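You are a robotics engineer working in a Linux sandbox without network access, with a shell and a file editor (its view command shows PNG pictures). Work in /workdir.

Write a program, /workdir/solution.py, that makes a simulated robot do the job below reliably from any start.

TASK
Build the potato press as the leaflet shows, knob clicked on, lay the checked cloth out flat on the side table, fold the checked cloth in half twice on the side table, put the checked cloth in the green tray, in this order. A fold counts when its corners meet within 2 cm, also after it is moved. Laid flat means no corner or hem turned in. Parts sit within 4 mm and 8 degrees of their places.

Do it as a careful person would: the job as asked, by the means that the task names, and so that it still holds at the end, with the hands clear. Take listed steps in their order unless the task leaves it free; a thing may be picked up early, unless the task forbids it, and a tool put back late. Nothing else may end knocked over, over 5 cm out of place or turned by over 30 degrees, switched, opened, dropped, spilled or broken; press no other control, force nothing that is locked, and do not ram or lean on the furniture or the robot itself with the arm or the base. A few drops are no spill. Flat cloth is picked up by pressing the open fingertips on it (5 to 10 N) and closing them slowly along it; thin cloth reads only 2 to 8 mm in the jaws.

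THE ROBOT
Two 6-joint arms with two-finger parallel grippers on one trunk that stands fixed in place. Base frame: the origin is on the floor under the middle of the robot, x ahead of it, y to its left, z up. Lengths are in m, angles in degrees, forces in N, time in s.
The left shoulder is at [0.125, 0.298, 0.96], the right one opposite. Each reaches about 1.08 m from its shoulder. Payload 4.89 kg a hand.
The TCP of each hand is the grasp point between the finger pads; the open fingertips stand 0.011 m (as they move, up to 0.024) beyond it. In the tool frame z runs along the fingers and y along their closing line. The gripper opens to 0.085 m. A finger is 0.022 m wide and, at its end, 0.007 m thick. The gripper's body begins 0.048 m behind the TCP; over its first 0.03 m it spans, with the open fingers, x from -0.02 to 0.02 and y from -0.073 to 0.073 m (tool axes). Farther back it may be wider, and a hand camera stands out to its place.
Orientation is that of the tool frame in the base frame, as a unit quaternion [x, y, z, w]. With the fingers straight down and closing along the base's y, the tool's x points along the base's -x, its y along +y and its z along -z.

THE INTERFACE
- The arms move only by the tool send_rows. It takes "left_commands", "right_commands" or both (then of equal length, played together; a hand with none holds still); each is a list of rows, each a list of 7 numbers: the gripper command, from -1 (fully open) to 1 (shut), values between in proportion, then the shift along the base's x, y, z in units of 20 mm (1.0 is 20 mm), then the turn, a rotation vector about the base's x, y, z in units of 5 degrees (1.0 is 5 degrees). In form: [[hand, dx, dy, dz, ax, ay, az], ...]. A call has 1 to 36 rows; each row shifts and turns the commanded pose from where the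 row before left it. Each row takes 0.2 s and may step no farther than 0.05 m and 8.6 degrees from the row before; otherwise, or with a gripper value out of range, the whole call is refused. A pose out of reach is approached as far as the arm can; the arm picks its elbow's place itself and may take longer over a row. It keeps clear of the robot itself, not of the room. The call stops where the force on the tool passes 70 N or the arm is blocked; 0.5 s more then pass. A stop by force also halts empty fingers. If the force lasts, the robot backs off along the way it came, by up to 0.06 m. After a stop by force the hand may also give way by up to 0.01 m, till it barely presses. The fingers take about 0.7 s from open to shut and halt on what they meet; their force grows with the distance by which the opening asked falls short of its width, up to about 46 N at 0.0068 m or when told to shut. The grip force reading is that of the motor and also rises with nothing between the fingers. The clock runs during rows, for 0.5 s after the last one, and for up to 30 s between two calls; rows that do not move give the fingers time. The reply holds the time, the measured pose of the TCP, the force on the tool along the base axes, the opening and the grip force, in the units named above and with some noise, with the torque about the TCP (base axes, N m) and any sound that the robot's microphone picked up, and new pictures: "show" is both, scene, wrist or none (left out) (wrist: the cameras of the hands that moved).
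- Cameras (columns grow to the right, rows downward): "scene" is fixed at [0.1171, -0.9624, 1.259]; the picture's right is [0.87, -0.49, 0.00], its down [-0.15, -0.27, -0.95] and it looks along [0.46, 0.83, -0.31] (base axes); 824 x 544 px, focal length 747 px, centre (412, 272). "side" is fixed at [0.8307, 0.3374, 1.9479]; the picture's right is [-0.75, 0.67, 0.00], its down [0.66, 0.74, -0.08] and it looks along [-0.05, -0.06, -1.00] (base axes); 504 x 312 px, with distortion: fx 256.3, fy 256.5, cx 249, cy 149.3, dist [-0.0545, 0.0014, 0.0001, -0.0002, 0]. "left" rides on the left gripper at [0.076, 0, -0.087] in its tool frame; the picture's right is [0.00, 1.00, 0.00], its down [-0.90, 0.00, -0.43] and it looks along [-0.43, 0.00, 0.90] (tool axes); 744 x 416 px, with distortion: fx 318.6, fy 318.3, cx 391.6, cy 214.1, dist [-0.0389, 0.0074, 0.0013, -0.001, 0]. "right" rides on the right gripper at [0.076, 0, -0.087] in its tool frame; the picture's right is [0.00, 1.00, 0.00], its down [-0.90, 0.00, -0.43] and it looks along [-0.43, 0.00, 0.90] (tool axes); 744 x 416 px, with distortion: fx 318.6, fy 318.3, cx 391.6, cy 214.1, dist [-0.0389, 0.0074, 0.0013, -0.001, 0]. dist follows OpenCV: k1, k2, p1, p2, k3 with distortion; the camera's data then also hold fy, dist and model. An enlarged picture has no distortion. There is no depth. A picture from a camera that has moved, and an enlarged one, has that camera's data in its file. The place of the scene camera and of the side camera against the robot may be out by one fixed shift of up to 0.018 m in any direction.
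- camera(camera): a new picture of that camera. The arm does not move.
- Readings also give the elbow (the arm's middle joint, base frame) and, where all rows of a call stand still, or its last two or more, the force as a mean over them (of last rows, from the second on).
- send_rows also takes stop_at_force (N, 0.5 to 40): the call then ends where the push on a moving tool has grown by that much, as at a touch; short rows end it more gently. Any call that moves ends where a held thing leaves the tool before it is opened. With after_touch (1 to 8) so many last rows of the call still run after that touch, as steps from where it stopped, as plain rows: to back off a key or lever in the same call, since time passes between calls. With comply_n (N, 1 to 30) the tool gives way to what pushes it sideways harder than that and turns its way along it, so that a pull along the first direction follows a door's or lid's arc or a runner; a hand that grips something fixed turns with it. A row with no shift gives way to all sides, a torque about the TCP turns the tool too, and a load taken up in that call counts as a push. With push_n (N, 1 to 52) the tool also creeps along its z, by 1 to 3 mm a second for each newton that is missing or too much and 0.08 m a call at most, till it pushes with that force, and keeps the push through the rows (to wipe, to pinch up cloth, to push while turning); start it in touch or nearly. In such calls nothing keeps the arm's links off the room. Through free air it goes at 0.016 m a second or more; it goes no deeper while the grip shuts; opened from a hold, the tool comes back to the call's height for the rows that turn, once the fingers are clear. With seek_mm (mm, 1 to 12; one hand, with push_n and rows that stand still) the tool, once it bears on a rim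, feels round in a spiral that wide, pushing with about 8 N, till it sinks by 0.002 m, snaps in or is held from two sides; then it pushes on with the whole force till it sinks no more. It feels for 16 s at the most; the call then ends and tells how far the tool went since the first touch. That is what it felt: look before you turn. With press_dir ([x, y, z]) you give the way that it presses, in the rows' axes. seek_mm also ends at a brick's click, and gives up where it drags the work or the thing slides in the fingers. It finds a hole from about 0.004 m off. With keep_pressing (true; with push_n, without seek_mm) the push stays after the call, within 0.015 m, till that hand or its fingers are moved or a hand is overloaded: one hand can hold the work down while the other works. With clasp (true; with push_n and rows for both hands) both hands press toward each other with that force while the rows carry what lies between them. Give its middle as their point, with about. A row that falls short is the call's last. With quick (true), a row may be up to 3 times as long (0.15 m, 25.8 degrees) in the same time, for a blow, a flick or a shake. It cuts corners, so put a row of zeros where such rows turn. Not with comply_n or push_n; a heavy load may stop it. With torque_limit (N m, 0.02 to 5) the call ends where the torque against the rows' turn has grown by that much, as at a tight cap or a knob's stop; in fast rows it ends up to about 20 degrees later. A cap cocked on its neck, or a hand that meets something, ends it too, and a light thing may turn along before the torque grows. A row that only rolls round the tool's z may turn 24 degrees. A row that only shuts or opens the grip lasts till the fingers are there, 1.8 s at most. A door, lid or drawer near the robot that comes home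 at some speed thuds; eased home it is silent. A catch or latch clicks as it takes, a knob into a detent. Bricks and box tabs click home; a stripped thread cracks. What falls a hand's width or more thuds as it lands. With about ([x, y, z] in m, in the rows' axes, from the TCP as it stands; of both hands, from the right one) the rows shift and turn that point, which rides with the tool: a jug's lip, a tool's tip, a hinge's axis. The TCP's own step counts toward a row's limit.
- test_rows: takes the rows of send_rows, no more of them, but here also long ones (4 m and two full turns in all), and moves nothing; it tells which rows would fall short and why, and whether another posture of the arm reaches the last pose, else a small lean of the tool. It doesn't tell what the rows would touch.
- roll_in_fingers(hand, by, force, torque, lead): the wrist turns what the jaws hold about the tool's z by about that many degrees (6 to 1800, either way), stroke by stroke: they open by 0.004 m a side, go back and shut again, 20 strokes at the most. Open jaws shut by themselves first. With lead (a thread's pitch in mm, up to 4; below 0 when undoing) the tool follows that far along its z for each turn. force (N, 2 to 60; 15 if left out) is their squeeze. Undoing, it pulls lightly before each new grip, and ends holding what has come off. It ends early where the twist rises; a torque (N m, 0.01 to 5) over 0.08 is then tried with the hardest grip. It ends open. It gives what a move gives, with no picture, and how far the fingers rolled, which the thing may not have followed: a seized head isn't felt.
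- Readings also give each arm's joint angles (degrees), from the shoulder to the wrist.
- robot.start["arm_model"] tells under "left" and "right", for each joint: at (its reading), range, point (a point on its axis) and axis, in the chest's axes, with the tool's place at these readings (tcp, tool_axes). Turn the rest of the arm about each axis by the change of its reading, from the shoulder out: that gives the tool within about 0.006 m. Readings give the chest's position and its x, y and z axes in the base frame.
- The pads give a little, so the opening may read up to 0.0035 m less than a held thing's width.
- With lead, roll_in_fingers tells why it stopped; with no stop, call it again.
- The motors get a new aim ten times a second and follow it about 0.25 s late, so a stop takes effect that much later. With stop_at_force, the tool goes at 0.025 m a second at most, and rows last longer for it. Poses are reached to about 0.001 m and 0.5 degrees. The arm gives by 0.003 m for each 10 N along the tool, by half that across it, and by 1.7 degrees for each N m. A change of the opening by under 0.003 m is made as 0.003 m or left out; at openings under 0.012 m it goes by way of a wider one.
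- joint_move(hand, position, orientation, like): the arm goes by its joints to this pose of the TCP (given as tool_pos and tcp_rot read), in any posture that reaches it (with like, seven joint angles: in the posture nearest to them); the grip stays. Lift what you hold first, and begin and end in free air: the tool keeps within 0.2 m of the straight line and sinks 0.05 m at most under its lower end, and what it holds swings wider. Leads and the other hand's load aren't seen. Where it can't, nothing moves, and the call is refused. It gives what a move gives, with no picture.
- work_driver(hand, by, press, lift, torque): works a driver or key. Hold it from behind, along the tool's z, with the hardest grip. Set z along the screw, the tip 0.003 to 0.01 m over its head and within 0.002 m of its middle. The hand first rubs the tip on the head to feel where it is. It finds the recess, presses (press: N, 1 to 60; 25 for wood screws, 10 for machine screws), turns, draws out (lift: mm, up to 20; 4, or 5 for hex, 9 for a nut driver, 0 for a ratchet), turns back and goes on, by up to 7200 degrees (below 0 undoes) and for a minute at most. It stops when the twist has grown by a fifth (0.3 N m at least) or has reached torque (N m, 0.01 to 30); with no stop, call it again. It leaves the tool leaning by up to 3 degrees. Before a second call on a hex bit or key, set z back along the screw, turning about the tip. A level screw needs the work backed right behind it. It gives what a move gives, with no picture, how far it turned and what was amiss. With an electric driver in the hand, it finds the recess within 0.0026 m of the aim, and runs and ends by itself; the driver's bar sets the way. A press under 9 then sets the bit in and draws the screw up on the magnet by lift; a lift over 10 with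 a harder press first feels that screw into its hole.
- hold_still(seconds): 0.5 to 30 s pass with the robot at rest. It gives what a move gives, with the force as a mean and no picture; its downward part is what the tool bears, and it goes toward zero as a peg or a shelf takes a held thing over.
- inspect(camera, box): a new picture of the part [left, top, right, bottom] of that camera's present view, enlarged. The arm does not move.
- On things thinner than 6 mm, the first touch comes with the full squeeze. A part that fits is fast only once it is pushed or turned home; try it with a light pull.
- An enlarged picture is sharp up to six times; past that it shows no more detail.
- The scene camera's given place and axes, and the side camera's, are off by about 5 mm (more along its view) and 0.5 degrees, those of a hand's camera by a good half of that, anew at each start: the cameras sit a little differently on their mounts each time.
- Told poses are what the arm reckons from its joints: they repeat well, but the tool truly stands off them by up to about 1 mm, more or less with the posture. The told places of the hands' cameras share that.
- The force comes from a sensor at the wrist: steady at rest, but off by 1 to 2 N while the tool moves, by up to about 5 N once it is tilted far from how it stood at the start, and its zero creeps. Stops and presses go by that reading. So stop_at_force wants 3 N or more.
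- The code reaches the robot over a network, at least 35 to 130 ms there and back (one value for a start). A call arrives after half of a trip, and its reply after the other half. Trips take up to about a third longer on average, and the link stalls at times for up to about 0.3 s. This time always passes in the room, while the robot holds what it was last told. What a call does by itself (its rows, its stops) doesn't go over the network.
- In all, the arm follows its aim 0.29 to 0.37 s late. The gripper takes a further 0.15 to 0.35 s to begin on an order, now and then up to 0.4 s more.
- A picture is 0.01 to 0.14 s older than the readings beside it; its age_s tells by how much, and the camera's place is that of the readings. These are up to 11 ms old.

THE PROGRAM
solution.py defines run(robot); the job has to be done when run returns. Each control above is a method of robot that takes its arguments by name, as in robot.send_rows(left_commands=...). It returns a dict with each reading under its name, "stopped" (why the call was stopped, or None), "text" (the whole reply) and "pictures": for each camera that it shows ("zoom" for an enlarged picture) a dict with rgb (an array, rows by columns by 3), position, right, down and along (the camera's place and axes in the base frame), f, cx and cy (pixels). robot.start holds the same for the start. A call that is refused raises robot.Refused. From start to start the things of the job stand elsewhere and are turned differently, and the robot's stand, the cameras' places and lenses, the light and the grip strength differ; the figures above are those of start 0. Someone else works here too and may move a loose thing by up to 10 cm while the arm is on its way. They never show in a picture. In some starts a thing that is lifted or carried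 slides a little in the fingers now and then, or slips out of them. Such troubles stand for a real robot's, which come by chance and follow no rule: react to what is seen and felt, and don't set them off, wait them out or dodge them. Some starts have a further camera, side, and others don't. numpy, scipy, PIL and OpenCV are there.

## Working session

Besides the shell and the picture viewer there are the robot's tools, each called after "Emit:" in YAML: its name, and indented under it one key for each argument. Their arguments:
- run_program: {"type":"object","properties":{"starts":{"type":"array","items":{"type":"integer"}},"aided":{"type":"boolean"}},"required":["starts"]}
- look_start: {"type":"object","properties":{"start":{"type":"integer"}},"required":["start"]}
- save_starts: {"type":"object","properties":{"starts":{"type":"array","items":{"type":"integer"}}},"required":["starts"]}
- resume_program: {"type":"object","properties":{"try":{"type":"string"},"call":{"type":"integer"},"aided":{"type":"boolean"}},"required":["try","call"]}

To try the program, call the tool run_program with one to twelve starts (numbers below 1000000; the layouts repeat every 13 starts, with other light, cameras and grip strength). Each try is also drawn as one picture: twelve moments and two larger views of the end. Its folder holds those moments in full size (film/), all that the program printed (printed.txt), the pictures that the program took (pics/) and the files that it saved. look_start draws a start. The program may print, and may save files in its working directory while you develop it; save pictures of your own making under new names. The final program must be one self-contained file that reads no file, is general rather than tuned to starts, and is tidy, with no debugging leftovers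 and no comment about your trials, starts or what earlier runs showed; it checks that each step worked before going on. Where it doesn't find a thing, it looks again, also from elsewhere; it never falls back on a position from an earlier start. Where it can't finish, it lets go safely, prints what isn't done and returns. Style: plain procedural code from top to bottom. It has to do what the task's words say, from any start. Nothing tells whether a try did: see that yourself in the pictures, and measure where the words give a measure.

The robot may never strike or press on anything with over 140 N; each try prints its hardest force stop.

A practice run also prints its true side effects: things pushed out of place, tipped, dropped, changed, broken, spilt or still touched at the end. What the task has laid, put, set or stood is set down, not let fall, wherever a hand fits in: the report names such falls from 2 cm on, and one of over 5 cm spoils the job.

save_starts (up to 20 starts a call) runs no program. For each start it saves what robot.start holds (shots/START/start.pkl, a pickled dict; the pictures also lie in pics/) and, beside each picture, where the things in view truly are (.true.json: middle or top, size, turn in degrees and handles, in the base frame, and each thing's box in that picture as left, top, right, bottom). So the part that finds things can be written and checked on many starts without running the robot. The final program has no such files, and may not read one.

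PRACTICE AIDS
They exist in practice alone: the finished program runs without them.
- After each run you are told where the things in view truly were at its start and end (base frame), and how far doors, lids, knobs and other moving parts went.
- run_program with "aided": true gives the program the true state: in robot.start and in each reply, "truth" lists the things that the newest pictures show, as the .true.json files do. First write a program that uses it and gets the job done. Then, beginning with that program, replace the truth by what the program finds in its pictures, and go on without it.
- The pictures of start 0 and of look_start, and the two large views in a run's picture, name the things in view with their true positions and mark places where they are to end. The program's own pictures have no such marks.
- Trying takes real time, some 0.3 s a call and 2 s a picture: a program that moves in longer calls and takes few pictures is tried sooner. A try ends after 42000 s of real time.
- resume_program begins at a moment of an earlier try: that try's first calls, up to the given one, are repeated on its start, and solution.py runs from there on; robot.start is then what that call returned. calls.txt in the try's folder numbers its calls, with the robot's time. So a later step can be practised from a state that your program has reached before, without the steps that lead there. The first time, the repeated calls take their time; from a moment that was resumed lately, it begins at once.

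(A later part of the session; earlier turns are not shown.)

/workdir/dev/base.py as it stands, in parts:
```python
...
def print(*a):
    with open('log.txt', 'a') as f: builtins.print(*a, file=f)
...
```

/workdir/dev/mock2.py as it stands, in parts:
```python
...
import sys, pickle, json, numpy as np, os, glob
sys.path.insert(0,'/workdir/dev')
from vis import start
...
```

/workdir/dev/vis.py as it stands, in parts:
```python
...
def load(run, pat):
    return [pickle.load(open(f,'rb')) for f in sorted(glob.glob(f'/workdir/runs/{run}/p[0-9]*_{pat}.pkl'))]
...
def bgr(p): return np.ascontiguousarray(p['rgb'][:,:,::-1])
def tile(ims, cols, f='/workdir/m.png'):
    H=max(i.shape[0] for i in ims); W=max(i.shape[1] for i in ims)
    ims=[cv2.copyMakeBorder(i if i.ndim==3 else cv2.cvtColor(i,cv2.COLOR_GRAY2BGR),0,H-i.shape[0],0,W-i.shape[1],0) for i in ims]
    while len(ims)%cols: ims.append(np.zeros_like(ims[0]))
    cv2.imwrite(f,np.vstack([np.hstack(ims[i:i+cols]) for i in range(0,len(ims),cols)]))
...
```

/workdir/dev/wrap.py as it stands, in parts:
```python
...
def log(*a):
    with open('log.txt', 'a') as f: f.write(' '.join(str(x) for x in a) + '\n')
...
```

Emit:
run_program:
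  starts: [1,14,27,40,53,66,3,16,29,42,55,68]
  aided: true

```text
start 1: the program ran to its end; ended at 155 s after 81 calls; force stops 0; side effects: none; picture: runs/016_start1/film.png
truly, at the start (base frame, m): press beaker middle [0.867, 0.509, 0.777], turned 35.0 degrees; press sieve middle [0.884, 0.685, 0.775], turned -173.0 degrees; press plunger middle [0.764, 0.662, 0.789], turned 48.0 degrees; guide lid middle [0.738, 0.516, 0.751], turned -85.0 degrees; press knob middle [0.851, 0.386, 0.755], turned 57.0 degrees; checked cloth middle [0.905, 0.208, 0.76], its own corners [[0.807, 0.223, 0.75], [0.872, 0.165, 0.741], [0.994, 0.139, 0.741], [0.984, 0.364, 0.747]], 32% lying open; cloth tray top [0.868, -0.178, 0.744], turned -65.0 degrees; green tray middle [0.868, -0.178, 0.752], turned -65.0 degrees
truly, at the end (base frame, m): press beaker middle [0.867, 0.509, 0.777], turned 35.0 degrees; press sieve middle [0.884, 0.685, 0.775], turned -173.0 degrees; press plunger middle [0.764, 0.662, 0.789], turned 48.0 degrees; guide lid middle [0.738, 0.516, 0.751], turned -85.0 degrees; press knob middle [0.851, 0.386, 0.755], turned 57.0 degrees; checked cloth middle [0.779, 0.154, 0.741], its own corners [[0.964, 0.009, 0.742], [0.634, -0.021, 0.741], [0.592, 0.3, 0.741], [0.924, 0.341, 0.741]], 100% lying open; side table top [0.895, 0.2, 0.74], turned -90.0 degrees; cloth tray top [0.868, -0.178, 0.744], turned -65.0 degrees; green tray middle [0.868, -0.178, 0.752], turned -65.0 degrees

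start 14: the program ran to its end; ended at 162 s after 74 calls; force stops 0; side effects: none; picture: runs/016_start14/film.png
truly, at the start (base frame, m): press beaker middle [0.868, 0.509, 0.777], turned 35.0 degrees; press sieve middle [0.884, 0.684, 0.775], turned -173.0 degrees; press plunger middle [0.764, 0.662, 0.789], turned 48.0 degrees; guide lid middle [0.738, 0.516, 0.751], turned -85.0 degrees; press knob middle [0.851, 0.386, 0.755], turned 57.0 degrees; checked cloth middle [0.905, 0.207, 0.76], its own corners [[0.807, 0.223, 0.75], [0.872, 0.164, 0.741], [0.994, 0.139, 0.741], [0.984, 0.364, 0.747]], 32% lying open; side table top [0.895, 0.2, 0.74], turned -90.0 degrees; cloth tray top [0.868, -0.178, 0.744], turned -65.0 degrees; door lever middle [0.489, 0.972, 1.021], turned to -0.0 degrees (shut 0.0, open 40.0)
truly, at the end (base frame, m): press beaker middle [0.868, 0.509, 0.777], turned 35.0 degrees; press sieve middle [0.884, 0.684, 0.775], turned -173.0 degrees; press plunger middle [0.764, 0.662, 0.789], turned 48.0 degrees; guide lid middle [0.738, 0.516, 0.751], turned -85.0 degrees; press knob middle [0.851, 0.386, 0.755], turned 57.0 degrees; checked cloth middle [0.774, 0.16, 0.742], its own corners [[0.614, -0.004, 0.753], [0.888, 0.006, 0.743], [0.939, 0.322, 0.757], [0.613, 0.322, 0.741]], 90% lying open; side table top [0.895, 0.2, 0.74], turned -90.0 degrees; cloth tray top [0.868, -0.178, 0.744], turned -65.0 degrees; green tray middle [0.868, -0.178, 0.752], turned -65.0 degrees
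truly, parts that move: door lever turns from 0 (shut) to 40 (open) degrees: -0 at the start, -0 to -0 on the way, -0 at the end

start 27: the program ran to its end; ended at 146 s after 71 calls; force stops 0; side effects: none; picture: runs/016_start27/film.png
truly, at the start (base frame, m): press beaker middle [0.868, 0.509, 0.777], turned 35.0 degrees; press sieve middle [0.884, 0.684, 0.775], turned -173.0 degrees; press plunger middle [0.764, 0.662, 0.789], turned 48.0 degrees; guide lid middle [0.738, 0.516, 0.751], turned -85.0 degrees; press knob middle [0.851, 0.386, 0.755], turned 57.0 degrees; checked cloth middle [0.905, 0.207, 0.76], its own corners [[0.807, 0.223, 0.75], [0.872, 0.164, 0.741], [0.994, 0.139, 0.741], [0.984, 0.364, 0.747]], 32% lying open; side table top [0.895, 0.2, 0.74], turned -90.0 degrees; cloth tray top [0.868, -0.178, 0.744], turned -65.0 degrees
truly, at the end (base frame, m): press beaker middle [0.868, 0.509, 0.777], turned 35.0 degrees; press sieve middle [0.884, 0.684, 0.775], turned -173.0 degrees; press plunger middle [0.764, 0.662, 0.789], turned 48.0 degrees; guide lid middle [0.738, 0.516, 0.751], turned -85.0 degrees; press knob middle [0.851, 0.386, 0.755], turned 57.0 degrees; checked cloth middle [0.78, 0.156, 0.741], its own corners [[0.608, -0.009, 0.741], [0.934, -0.004, 0.75], [0.952, 0.318, 0.741], [0.619, 0.325, 0.741]], 100% lying open; side table top [0.895, 0.2, 0.74], turned -90.0 degrees; cloth tray top [0.868, -0.178, 0.744], turned -65.0 degrees; green tray middle [0.868, -0.178, 0.752], turned -65.0 degrees

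start 40: the program ran to its end; ended at 136 s after 67 calls; force stops 0; side effects: none; picture: runs/016_start40/film.png
truly, at the start (base frame, m): press beaker middle [0.867, 0.509, 0.777], turned 35.0 degrees; press sieve middle [0.884, 0.685, 0.775], turned -173.0 degrees; press plunger middle [0.764, 0.662, 0.789], turned 48.0 degrees; guide lid middle [0.738, 0.516, 0.751], turned -85.0 degrees; press knob middle [0.851, 0.386, 0.755], turned 57.0 degrees; checked cloth middle [0.905, 0.208, 0.76], its own corners [[0.807, 0.223, 0.75], [0.872, 0.165, 0.741], [0.994, 0.139, 0.741], [0.984, 0.364, 0.747]], 32% lying open; cloth tray top [0.868, -0.178, 0.744], turned -65.0 degrees; door middle [0.2, 0.972, 0.999], turned to 0.0 degrees (shut 0.0, open 100.0); door lever middle [0.489, 0.972, 1.021], turned to -0.0 degrees (shut 0.0, open 40.0)
truly, at the end (base frame, m): press beaker middle [0.867, 0.509, 0.777], turned 35.0 degrees; press sieve middle [0.884, 0.685, 0.775], turned -173.0 degrees; press plunger middle [0.764, 0.662, 0.789], turned 48.0 degrees; guide lid middle [0.738, 0.516, 0.751], turned -85.0 degrees; press knob middle [0.851, 0.386, 0.755], turned 57.0 degrees; checked cloth middle [0.789, 0.162, 0.742], its own corners [[0.85, -0.02, 0.751], [0.613, 0.041, 0.741], [0.671, 0.358, 0.741], [0.918, 0.286, 0.742]], 88% lying open; side table top [0.895, 0.2, 0.74], turned -90.0 degrees; cloth tray top [0.868, -0.178, 0.744], turned -65.0 degrees; green tray middle [0.868, -0.178, 0.752], turned -65.0 degrees
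truly, parts that move: door turns from 0 (shut) to 100 (open) degrees: 0 at the start, 0 to 0 on the way, 0 at the end; door lever turns from 0 (shut) to 40 (open) degrees: -0 at the start, -0 to -0 on the way, -0 at the end

start 53: the program ran to its end; ended at 143 s after 67 calls; force stops 0; side effects: none; picture: runs/016_start53/film.png
truly, at the start (base frame, m): press beaker middle [0.868, 0.509, 0.777], turned 35.0 degrees; press sieve middle [0.884, 0.684, 0.775], turned -173.0 degrees; press plunger middle [0.764, 0.662, 0.789], turned 48.0 degrees; guide lid middle [0.738, 0.516, 0.751], turned -85.0 degrees; press knob middle [0.851, 0.386, 0.755], turned 57.0 degrees; checked cloth middle [0.905, 0.207, 0.76], its own corners [[0.807, 0.223, 0.75], [0.872, 0.164, 0.741], [0.994, 0.139, 0.741], [0.984, 0.364, 0.747]], 32% lying open; side table top [0.895, 0.2, 0.74], turned -90.0 degrees; cloth tray top [0.868, -0.178, 0.744], turned -65.0 degrees
truly, at the end (base frame, m): press beaker middle [0.868, 0.509, 0.777], turned 35.0 degrees; press sieve middle [0.884, 0.684, 0.775], turned -173.0 degrees; press plunger middle [0.764, 0.662, 0.789], turned 48.0 degrees; guide lid middle [0.738, 0.516, 0.751], turned -85.0 degrees; press knob middle [0.851, 0.386, 0.755], turned 57.0 degrees; checked cloth middle [0.84, 0.194, 0.741], its own corners [[0.942, 0.022, 0.751], [0.673, 0.039, 0.741], [0.685, 0.369, 0.741], [0.954, 0.351, 0.752]], 90% lying open; side table top [0.895, 0.2, 0.74], turned -90.0 degrees; cloth tray top [0.868, -0.178, 0.744], turned -65.0 degrees; green tray middle [0.868, -0.178, 0.752], turned -65.0 degrees

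start 66: the program ran to its end; ended at 140 s after 67 calls; force stops 0; side effects: none; picture: runs/016_start66/film.png
truly, at the start (base frame, m): press beaker middle [0.868, 0.509, 0.777], turned 35.0 degrees; press sieve middle [0.884, 0.684, 0.775], turned -173.0 degrees; press plunger middle [0.764, 0.662, 0.789], turned 48.0 degrees; guide lid middle [0.738, 0.516, 0.751], turned -85.0 degrees; press knob middle [0.851, 0.386, 0.755], turned 57.0 degrees; checked cloth middle [0.905, 0.207, 0.76], its own corners [[0.807, 0.223, 0.75], [0.872, 0.164, 0.741], [0.994, 0.139, 0.741], [0.984, 0.364, 0.747]], 32% lying open; cloth tray top [0.868, -0.178, 0.744], turned -65.0 degrees
truly, at the end (base frame, m): press beaker middle [0.868, 0.509, 0.777], turned 35.0 degrees; press sieve middle [0.884, 0.684, 0.775], turned -173.0 degrees; press plunger middle [0.764, 0.662, 0.789], turned 48.0 degrees; guide lid middle [0.738, 0.516, 0.751], turned -85.0 degrees; press knob middle [0.851, 0.386, 0.755], turned 57.0 degrees; checked cloth middle [0.805, 0.166, 0.742], its own corners [[0.905, -0.006, 0.752], [0.638, 0.01, 0.741], [0.654, 0.339, 0.741], [0.9, 0.308, 0.742]], 88% lying open; side table top [0.895, 0.2, 0.74], turned -90.0 degrees; cloth tray top [0.868, -0.178, 0.744], turned -65.0 degrees; green tray middle [0.868, -0.178, 0.752], turned -65.0 degrees

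start 3: the program ran to its end; ended at 141 s after 67 calls; force stops 0; side effects: none; picture: runs/016_start3/film.png
truly, at the start (base frame, m): press beaker middle [0.817, 0.53, 0.777], turned 169.0 degrees; press sieve middle [0.876, 0.699, 0.775], turned 37.0 degrees; press plunger middle [0.726, 0.694, 0.789], turned 96.0 degrees; guide lid middle [0.646, 0.539, 0.751], turned -51.0 degrees; press knob middle [0.812, 0.414, 0.755], turned -63.0 degrees; checked cloth middle [0.887, 0.206, 0.762], its own corners [[0.796, 0.22, 0.749], [0.854, 0.148, 0.741], [0.96, 0.128, 0.741], [0.965, 0.355, 0.762]], 29% lying open; cloth tray top [0.848, -0.153, 0.744], turned -117.0 degrees; green tray middle [0.848, -0.153, 0.752], turned -117.0 degrees
truly, at the end (base frame, m): press beaker middle [0.817, 0.53, 0.777], turned 169.0 degrees; press sieve middle [0.876, 0.699, 0.775], turned 37.0 degrees; press plunger middle [0.726, 0.694, 0.789], turned 96.0 degrees; guide lid middle [0.646, 0.539, 0.751], turned -51.0 degrees; press knob middle [0.812, 0.414, 0.755], turned -63.0 degrees; checked cloth middle [0.799, 0.194, 0.741], its own corners [[0.946, 0.016, 0.741], [0.622, 0.045, 0.741], [0.648, 0.373, 0.741], [0.98, 0.345, 0.741]], 98% lying open; side table top [0.895, 0.2, 0.74], turned -90.0 degrees; cloth tray top [0.848, -0.153, 0.744], turned -117.0 degrees; green tray middle [0.848, -0.153, 0.752], turned -117.0 degrees

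start 16: the program ran to its end; ended at 140 s after 67 calls; force stops 0; side effects: none; picture: runs/016_start16/film.png
truly, at the start (base frame, m): press beaker middle [0.817, 0.53, 0.777], turned 169.0 degrees; press sieve middle [0.876, 0.699, 0.775], turned 37.0 degrees; press plunger middle [0.726, 0.694, 0.789], turned 96.0 degrees; guide lid middle [0.646, 0.539, 0.751], turned -51.0 degrees; press knob middle [0.812, 0.414, 0.755], turned -63.0 degrees; checked cloth middle [0.887, 0.206, 0.762], its own corners [[0.796, 0.22, 0.749], [0.854, 0.148, 0.741], [0.96, 0.128, 0.741], [0.965, 0.355, 0.762]], 29% lying open; side table top [0.895, 0.2, 0.74], turned -90.0 degrees; cloth tray top [0.848, -0.153, 0.744], turned -117.0 degrees; door lever middle [0.489, 0.972, 1.021], turned to -0.0 degrees (shut 0.0, open 40.0)
truly, at the end (base frame, m): press beaker middle [0.817, 0.53, 0.777], turned 169.0 degrees; press sieve middle [0.876, 0.699, 0.775], turned 37.0 degrees; press plunger middle [0.726, 0.694, 0.789], turned 96.0 degrees; guide lid middle [0.646, 0.539, 0.751], turned -51.0 degrees; press knob middle [0.812, 0.414, 0.755], turned -63.0 degrees; checked cloth middle [0.778, 0.198, 0.742], its own corners [[0.892, 0.034, 0.75], [0.622, 0.042, 0.741], [0.617, 0.36, 0.748], [0.873, 0.357, 0.753]], 85% lying open; side table top [0.895, 0.2, 0.74], turned -90.0 degrees; cloth tray top [0.848, -0.153, 0.744], turned -117.0 degrees; green tray middle [0.848, -0.153, 0.752], turned -117.0 degrees
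truly, parts that move: door lever turns from 0 (shut) to 40 (open) degrees: -0 at the start, -0 to -0 on the way, -0 at the end

start 29: the program ran to its end; ended at 161 s after 79 calls; force stops 0; side effects: none; picture: runs/016_start29/film.png
truly, at the start (base frame, m): press beaker middle [0.817, 0.53, 0.777], turned 169.0 degrees; press sieve middle [0.876, 0.699, 0.775], turned 37.0 degrees; press plunger middle [0.726, 0.694, 0.789], turned 96.0 degrees; guide lid middle [0.646, 0.539, 0.751], turned -51.0 degrees; press knob middle [0.812, 0.414, 0.755], turned -63.0 degrees; checked cloth middle [0.887, 0.206, 0.762], its own corners [[0.796, 0.22, 0.749], [0.854, 0.148, 0.741], [0.96, 0.128, 0.741], [0.965, 0.355, 0.762]], 29% lying open; side table top [0.895, 0.2, 0.74], turned -90.0 degrees; cloth tray top [0.848, -0.153, 0.744], turned -117.0 degrees; door lever middle [0.489, 0.972, 1.021], turned to -0.0 degrees (shut 0.0, open 40.0); green tray middle [0.848, -0.153, 0.752], turned -117.0 degrees
truly, at the end (base frame, m): press beaker middle [0.817, 0.53, 0.777], turned 169.0 degrees; press sieve middle [0.876, 0.699, 0.775], turned 37.0 degrees; press plunger middle [0.726, 0.694, 0.789], turned 96.0 degrees; guide lid middle [0.646, 0.539, 0.751], turned -51.0 degrees; press knob middle [0.812, 0.414, 0.755], turned -63.0 degrees; checked cloth middle [0.785, 0.176, 0.741], its own corners [[0.623, 0.005, 0.748], [0.95, 0.013, 0.755], [0.949, 0.346, 0.746], [0.617, 0.338, 0.741]], 99% lying open; side table top [0.895, 0.2, 0.74], turned -90.0 degrees; cloth tray top [0.848, -0.153, 0.744], turned -117.0 degrees; green tray middle [0.848, -0.153, 0.752], turned -117.0 degrees
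truly, parts that move: door lever turns from 0 (shut) to 40 (open) degrees: -0 at the start, -0 to -0 on the way, -0 at the end

start 42: the program ran to its end; ended at 138 s after 67 calls; force stops 0; side effects: none; picture: runs/016_start42/film.png
truly, at the start (base frame, m): press beaker middle [0.817, 0.53, 0.777], turned 169.0 degrees; press sieve middle [0.876, 0.699, 0.775], turned 37.0 degrees; press plunger middle [0.726, 0.694, 0.789], turned 96.0 degrees; guide lid middle [0.646, 0.539, 0.751], turned -51.0 degrees; press knob middle [0.812, 0.414, 0.755], turned -63.0 degrees; checked cloth middle [0.887, 0.206, 0.762], its own corners [[0.796, 0.22, 0.749], [0.854, 0.148, 0.741], [0.96, 0.128, 0.741], [0.965, 0.355, 0.762]], 29% lying open; cloth tray top [0.848, -0.153, 0.744], turned -117.0 degrees; door lever middle [0.489, 0.972, 1.021], turned to -0.0 degrees (shut 0.0, open 40.0)
truly, at the end (base frame, m): press beaker middle [0.817, 0.53, 0.777], turned 169.0 degrees; press sieve middle [0.876, 0.699, 0.775], turned 37.0 degrees; press plunger middle [0.726, 0.694, 0.789], turned 96.0 degrees; guide lid middle [0.646, 0.539, 0.751], turned -51.0 degrees; press knob middle [0.812, 0.414, 0.755], turned -63.0 degrees; checked cloth middle [0.812, 0.175, 0.742], its own corners [[0.905, 0.002, 0.767], [0.644, 0.035, 0.741], [0.667, 0.356, 0.741], [0.913, 0.32, 0.751]], 88% lying open; side table top [0.895, 0.2, 0.74], turned -90.0 degrees; cloth tray top [0.848, -0.153, 0.744], turned -117.0 degrees; green tray middle [0.848, -0.153, 0.752], turned -117.0 degrees
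truly, parts that move: door lever turns from 0 (shut) to 40 (open) degrees: -0 at the start, -0 to -0 on the way, -0 at the end

start 55: the program ran to its end; ended at 138 s after 66 calls; force stops 0; side effects: none; picture: runs/016_start55/film.png
truly, at the start (base frame, m): press beaker middle [0.817, 0.53, 0.777], turned 169.0 degrees; press sieve middle [0.876, 0.699, 0.775], turned 37.0 degrees; press plunger middle [0.726, 0.694, 0.789], turned 96.0 degrees; guide lid middle [0.646, 0.539, 0.751], turned -51.0 degrees; press knob middle [0.812, 0.414, 0.755], turned -63.0 degrees; checked cloth middle [0.887, 0.206, 0.762], its own corners [[0.796, 0.22, 0.749], [0.854, 0.148, 0.741], [0.96, 0.128, 0.741], [0.965, 0.355, 0.762]], 29% lying open; side table top [0.895, 0.2, 0.74], turned -90.0 degrees; cloth tray top [0.848, -0.153, 0.744], turned -117.0 degrees
truly, at the end (base frame, m): press beaker middle [0.817, 0.53, 0.777], turned 169.0 degrees; press sieve middle [0.876, 0.699, 0.775], turned 37.0 degrees; press plunger middle [0.726, 0.694, 0.789], turned 96.0 degrees; guide lid middle [0.646, 0.539, 0.751], turned -51.0 degrees; press knob middle [0.812, 0.414, 0.755], turned -63.0 degrees; checked cloth middle [0.749, 0.165, 0.741], its own corners [[0.892, -0.019, 0.745], [0.577, 0.025, 0.723], [0.601, 0.347, 0.741], [0.927, 0.302, 0.751]], 99% lying open; side table top [0.895, 0.2, 0.74], turned -90.0 degrees; cloth tray top [0.848, -0.153, 0.744], turned -117.0 degrees; green tray middle [0.848, -0.153, 0.752], turned -117.0 degrees

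start 68: the program ran to its end; ended at 161 s after 88 calls; force stops 0; side effects: none; picture: runs/016_start68/film.png
truly, at the start (base frame, m): press beaker middle [0.817, 0.53, 0.777], turned 169.0 degrees; press sieve middle [0.876, 0.699, 0.775], turned 37.0 degrees; press plunger middle [0.726, 0.694, 0.789], turned 96.0 degrees; guide lid middle [0.646, 0.539, 0.751], turned -51.0 degrees; press knob middle [0.812, 0.414, 0.755], turned -63.0 degrees; checked cloth middle [0.887, 0.206, 0.762], its own corners [[0.796, 0.22, 0.749], [0.854, 0.148, 0.741], [0.96, 0.128, 0.741], [0.965, 0.355, 0.762]], 29% lying open; cloth tray top [0.848, -0.153, 0.744], turned -117.0 degrees; door lever middle [0.489, 0.972, 1.021], turned to -0.0 degrees (shut 0.0, open 40.0)
truly, at the end (base frame, m): press beaker middle [0.817, 0.53, 0.777], turned 169.0 degrees; press sieve middle [0.876, 0.699, 0.775], turned 37.0 degrees; press plunger middle [0.726, 0.694, 0.789], turned 96.0 degrees; guide lid middle [0.646, 0.539, 0.751], turned -51.0 degrees; press knob middle [0.812, 0.414, 0.755], turned -63.0 degrees; checked cloth middle [0.784, 0.177, 0.741], its own corners [[0.622, 0.008, 0.741], [0.902, 0.012, 0.743], [0.902, 0.345, 0.743], [0.623, 0.34, 0.741]], 92% lying open; side table top [0.895, 0.2, 0.74], turned -90.0 degrees; cloth tray top [0.848, -0.153, 0.744], turned -117.0 degrees; green tray middle [0.848, -0.153, 0.752], turned -117.0 degrees
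truly, parts that move: door lever turns from 0 (shut) to 40 (open) degrees: -0 at the start, -0 to -0 on the way, -0 at the end
```

```bash
cd /workdir; cat > dev/ears2.py <<'EOF'
import sys,re,glob,json,numpy as np
out=[]
for f in sorted(glob.glob('/workdir/runs/%s_*/log.txt'%sys.argv[1])):
    var=None; w=None; span=None; o0=None
    for l in open(f):
        if l.startswith('VAR'): var=l[4:].strip(); w=None; o0=o
        if l.startswith('FAIL pinch') and var: out.append(var+' '+f.split('/')[-2][4:]+' MISS'); var=None
        if ' spread2' in l and var and w is None and 'STOP' in l or (' spread2' in l and var and w is None and ',106' not in l):
            w=re.findall(r'w([\d.]+)',l); ys=[int(x) for x in re.findall(r'[lr] \[\d+,(-?\d+),',l)]; span=ys[0]-ys[1]
        if l.startswith('CLOTH findcloth'):
            C=np.array(json.loads(l.split()[-1])); o=float(l.split()[2])
            if var and w:
                far=np.argsort(-C[:,0])[:2]; far=far[np.argsort(-C[far,1])]; near=np.argsort(C[:,0])[:2]; near=near[np.argsort(-C[near,1])]
                out.append(var+' '+f.split('/')[-2][9:].rjust(2)+' %.2f>%.2f'%(o0,o)+' span %d '%span+' '.join('%s:c%d w%s z%2d len%d'%(h,k,ww,C[k,2],np.linalg.norm((C[k]-C[m])[:2])) for h,k,m,ww in zip('lr',far,near,w))+' nearx %d'%C[near,0].mean())
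            var=None
print('\n'.join(sorted(out)))
EOF
python dev/ears2.py 016
```

```text
0.03 0 (0.026, -0.005) start14 MISS
0.03 0 (0.035, -0.005) 68 0.88>0.92 span 312 l:c2 w2.3 z 3 len279 r:c1 w2.3 z 3 len280 nearx 622
0.03 0 (0.035, -0.012) start16 MISS
0.03 0 (0.035, -0.012) start66 MISS
0.03 1 (0.026, -0.005) start42 MISS
0.03 1 (0.035, -0.005) 29 1.00>0.99 span 315 l:c3 w2.2 z16 len318 r:c0 w1.5 z 6 len327 nearx 616
0.03 1 (0.035, -0.005) start40 MISS
0.03 1 (0.035, -0.012) start27 MISS
0.045 0 (0.026, -0.005) start3 MISS
0.045 0 (0.026, -0.005) start53 MISS
0.045 0 (0.035, -0.005) start1 MISS
0.045 0 (0.035, -0.012) start55 MISS
0.045 1 (0.026, -0.005) start42 MISS
0.045 1 (0.035, -0.005) 29 0.99>0.99 span 315 l:c2 w2.2 z 6 len332 r:c1 w2.2 z15 len327 nearx 620
0.045 1 (0.035, -0.005) start40 MISS
0.045 1 (0.035, -0.012) 27 0.85>1.00 span 259 l:c2 w2.0 z 1 len333 r:c1 w2.0 z10 len326 nearx 613
0.06 0 (0.026, -0.005) start14 MISS
0.06 0 (0.026, -0.005) start3 MISS
0.06 0 (0.026, -0.005) start53 MISS
0.06 0 (0.035, -0.005)  1 0.91>0.99 span 307 l:c2 w1.5 z15 len326 r:c1 w2.0 z10 len327 nearx 611
0.06 0 (0.035, -0.005) 68 0.98>0.92 span 309 l:c2 w2.3 z 3 len281 r:c1 w2.3 z 4 len284 nearx 615
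0.06 0 (0.035, -0.012) start16 MISS
0.06 0 (0.035, -0.012) start55 MISS
0.06 0 (0.035, -0.012) start66 MISS
0.06 1 (0.026, -0.005) start42 MISS
0.06 1 (0.035, -0.005) start40 MISS
0.08 0 (0.026, -0.005) 14 0.87>0.90 span 305 l:c2 w2.1 z10 len321 r:c1 w1.6 z 3 len281 nearx 618
0.08 0 (0.026, -0.005) start3 MISS
0.08 0 (0.026, -0.005) start53 MISS
0.08 0 (0.035, -0.005)  1 0.99>1.00 span 320 l:c3 w1.5 z 1 len334 r:c0 w1.5 z 2 len331 nearx 613
0.08 0 (0.035, -0.005) 68 0.92>0.88 span 313 l:c3 w2.3 z 2 len242 r:c0 w1.6 z26 len291 nearx 633
0.08 0 (0.035, -0.012) start16 MISS
0.08 0 (0.035, -0.012) start55 MISS
0.08 0 (0.035, -0.012) start66 MISS
0.08 1 (0.035, -0.005) 29 0.95>1.00 span 311 l:c2 w1.9 z 2 len327 r:c1 w2.2 z12 len332 nearx 622
0.08 1 (0.035, -0.012) start27 MISS
```

```bash
cd /workdir && cat > dev/crop.py <<'EOF'
"""crop.py RUN tags cols starts x0,y0,x1,y1 scale"""
import sys; sys.path.insert(0,'/workdir/dev')
from vis import *
import os
run, pats, cols = sys.argv[1], sys.argv[2].split(','), int(sys.argv[3]); sel = sys.argv[4].split(','); b = list(map(int, sys.argv[5].split(','))); sc = float(sys.argv[6])
ims=[]
for n in sel:
    for f in sorted(glob.glob(f'/workdir/runs/{run}_start{n}/p[0-9]*.pkl')):
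        nm=os.path.basename(f)[:-4].split('_',1)[1]
        if nm in pats:
            im=bgr(pickle.load(open(f,'rb')))[b[1]:b[3],b[0]:b[2]]; im=cv2.resize(im,None,fx=sc,fy=sc,interpolation=cv2.INTER_CUBIC if sc>1 else cv2.INTER_AREA)
            im=cv2.convertScaleAbs(im,alpha=min(2.5,200/np.percentile(im.max(2),95)))
            cv2.putText(im,n+' '+os.path.basename(f)[1:-4],(4,14),0,0.45,(0,255,255),1); ims.append(im)
tile(ims,cols); print(len(ims))
EOF
grep VAR runs/016_start68/log.txt runs/016_start1/log.txt; python dev/crop.py 016 heldl,heldr,openedl,openedr 4 68,1 230,170,560,400 1.15
```

```text
runs/016_start68/log.txt:VAR 0.06 0 (0.035, -0.005)
runs/016_start68/log.txt:VAR 0.08 0 (0.035, -0.005)
runs/016_start68/log.txt:VAR 0.03 0 (0.035, -0.005)
runs/016_start1/log.txt:VAR 0.045 0 (0.035, -0.005)
runs/016_start1/log.txt:VAR 0.06 0 (0.035, -0.005)
runs/016_start1/log.txt:VAR 0.08 0 (0.035, -0.005)
20
```

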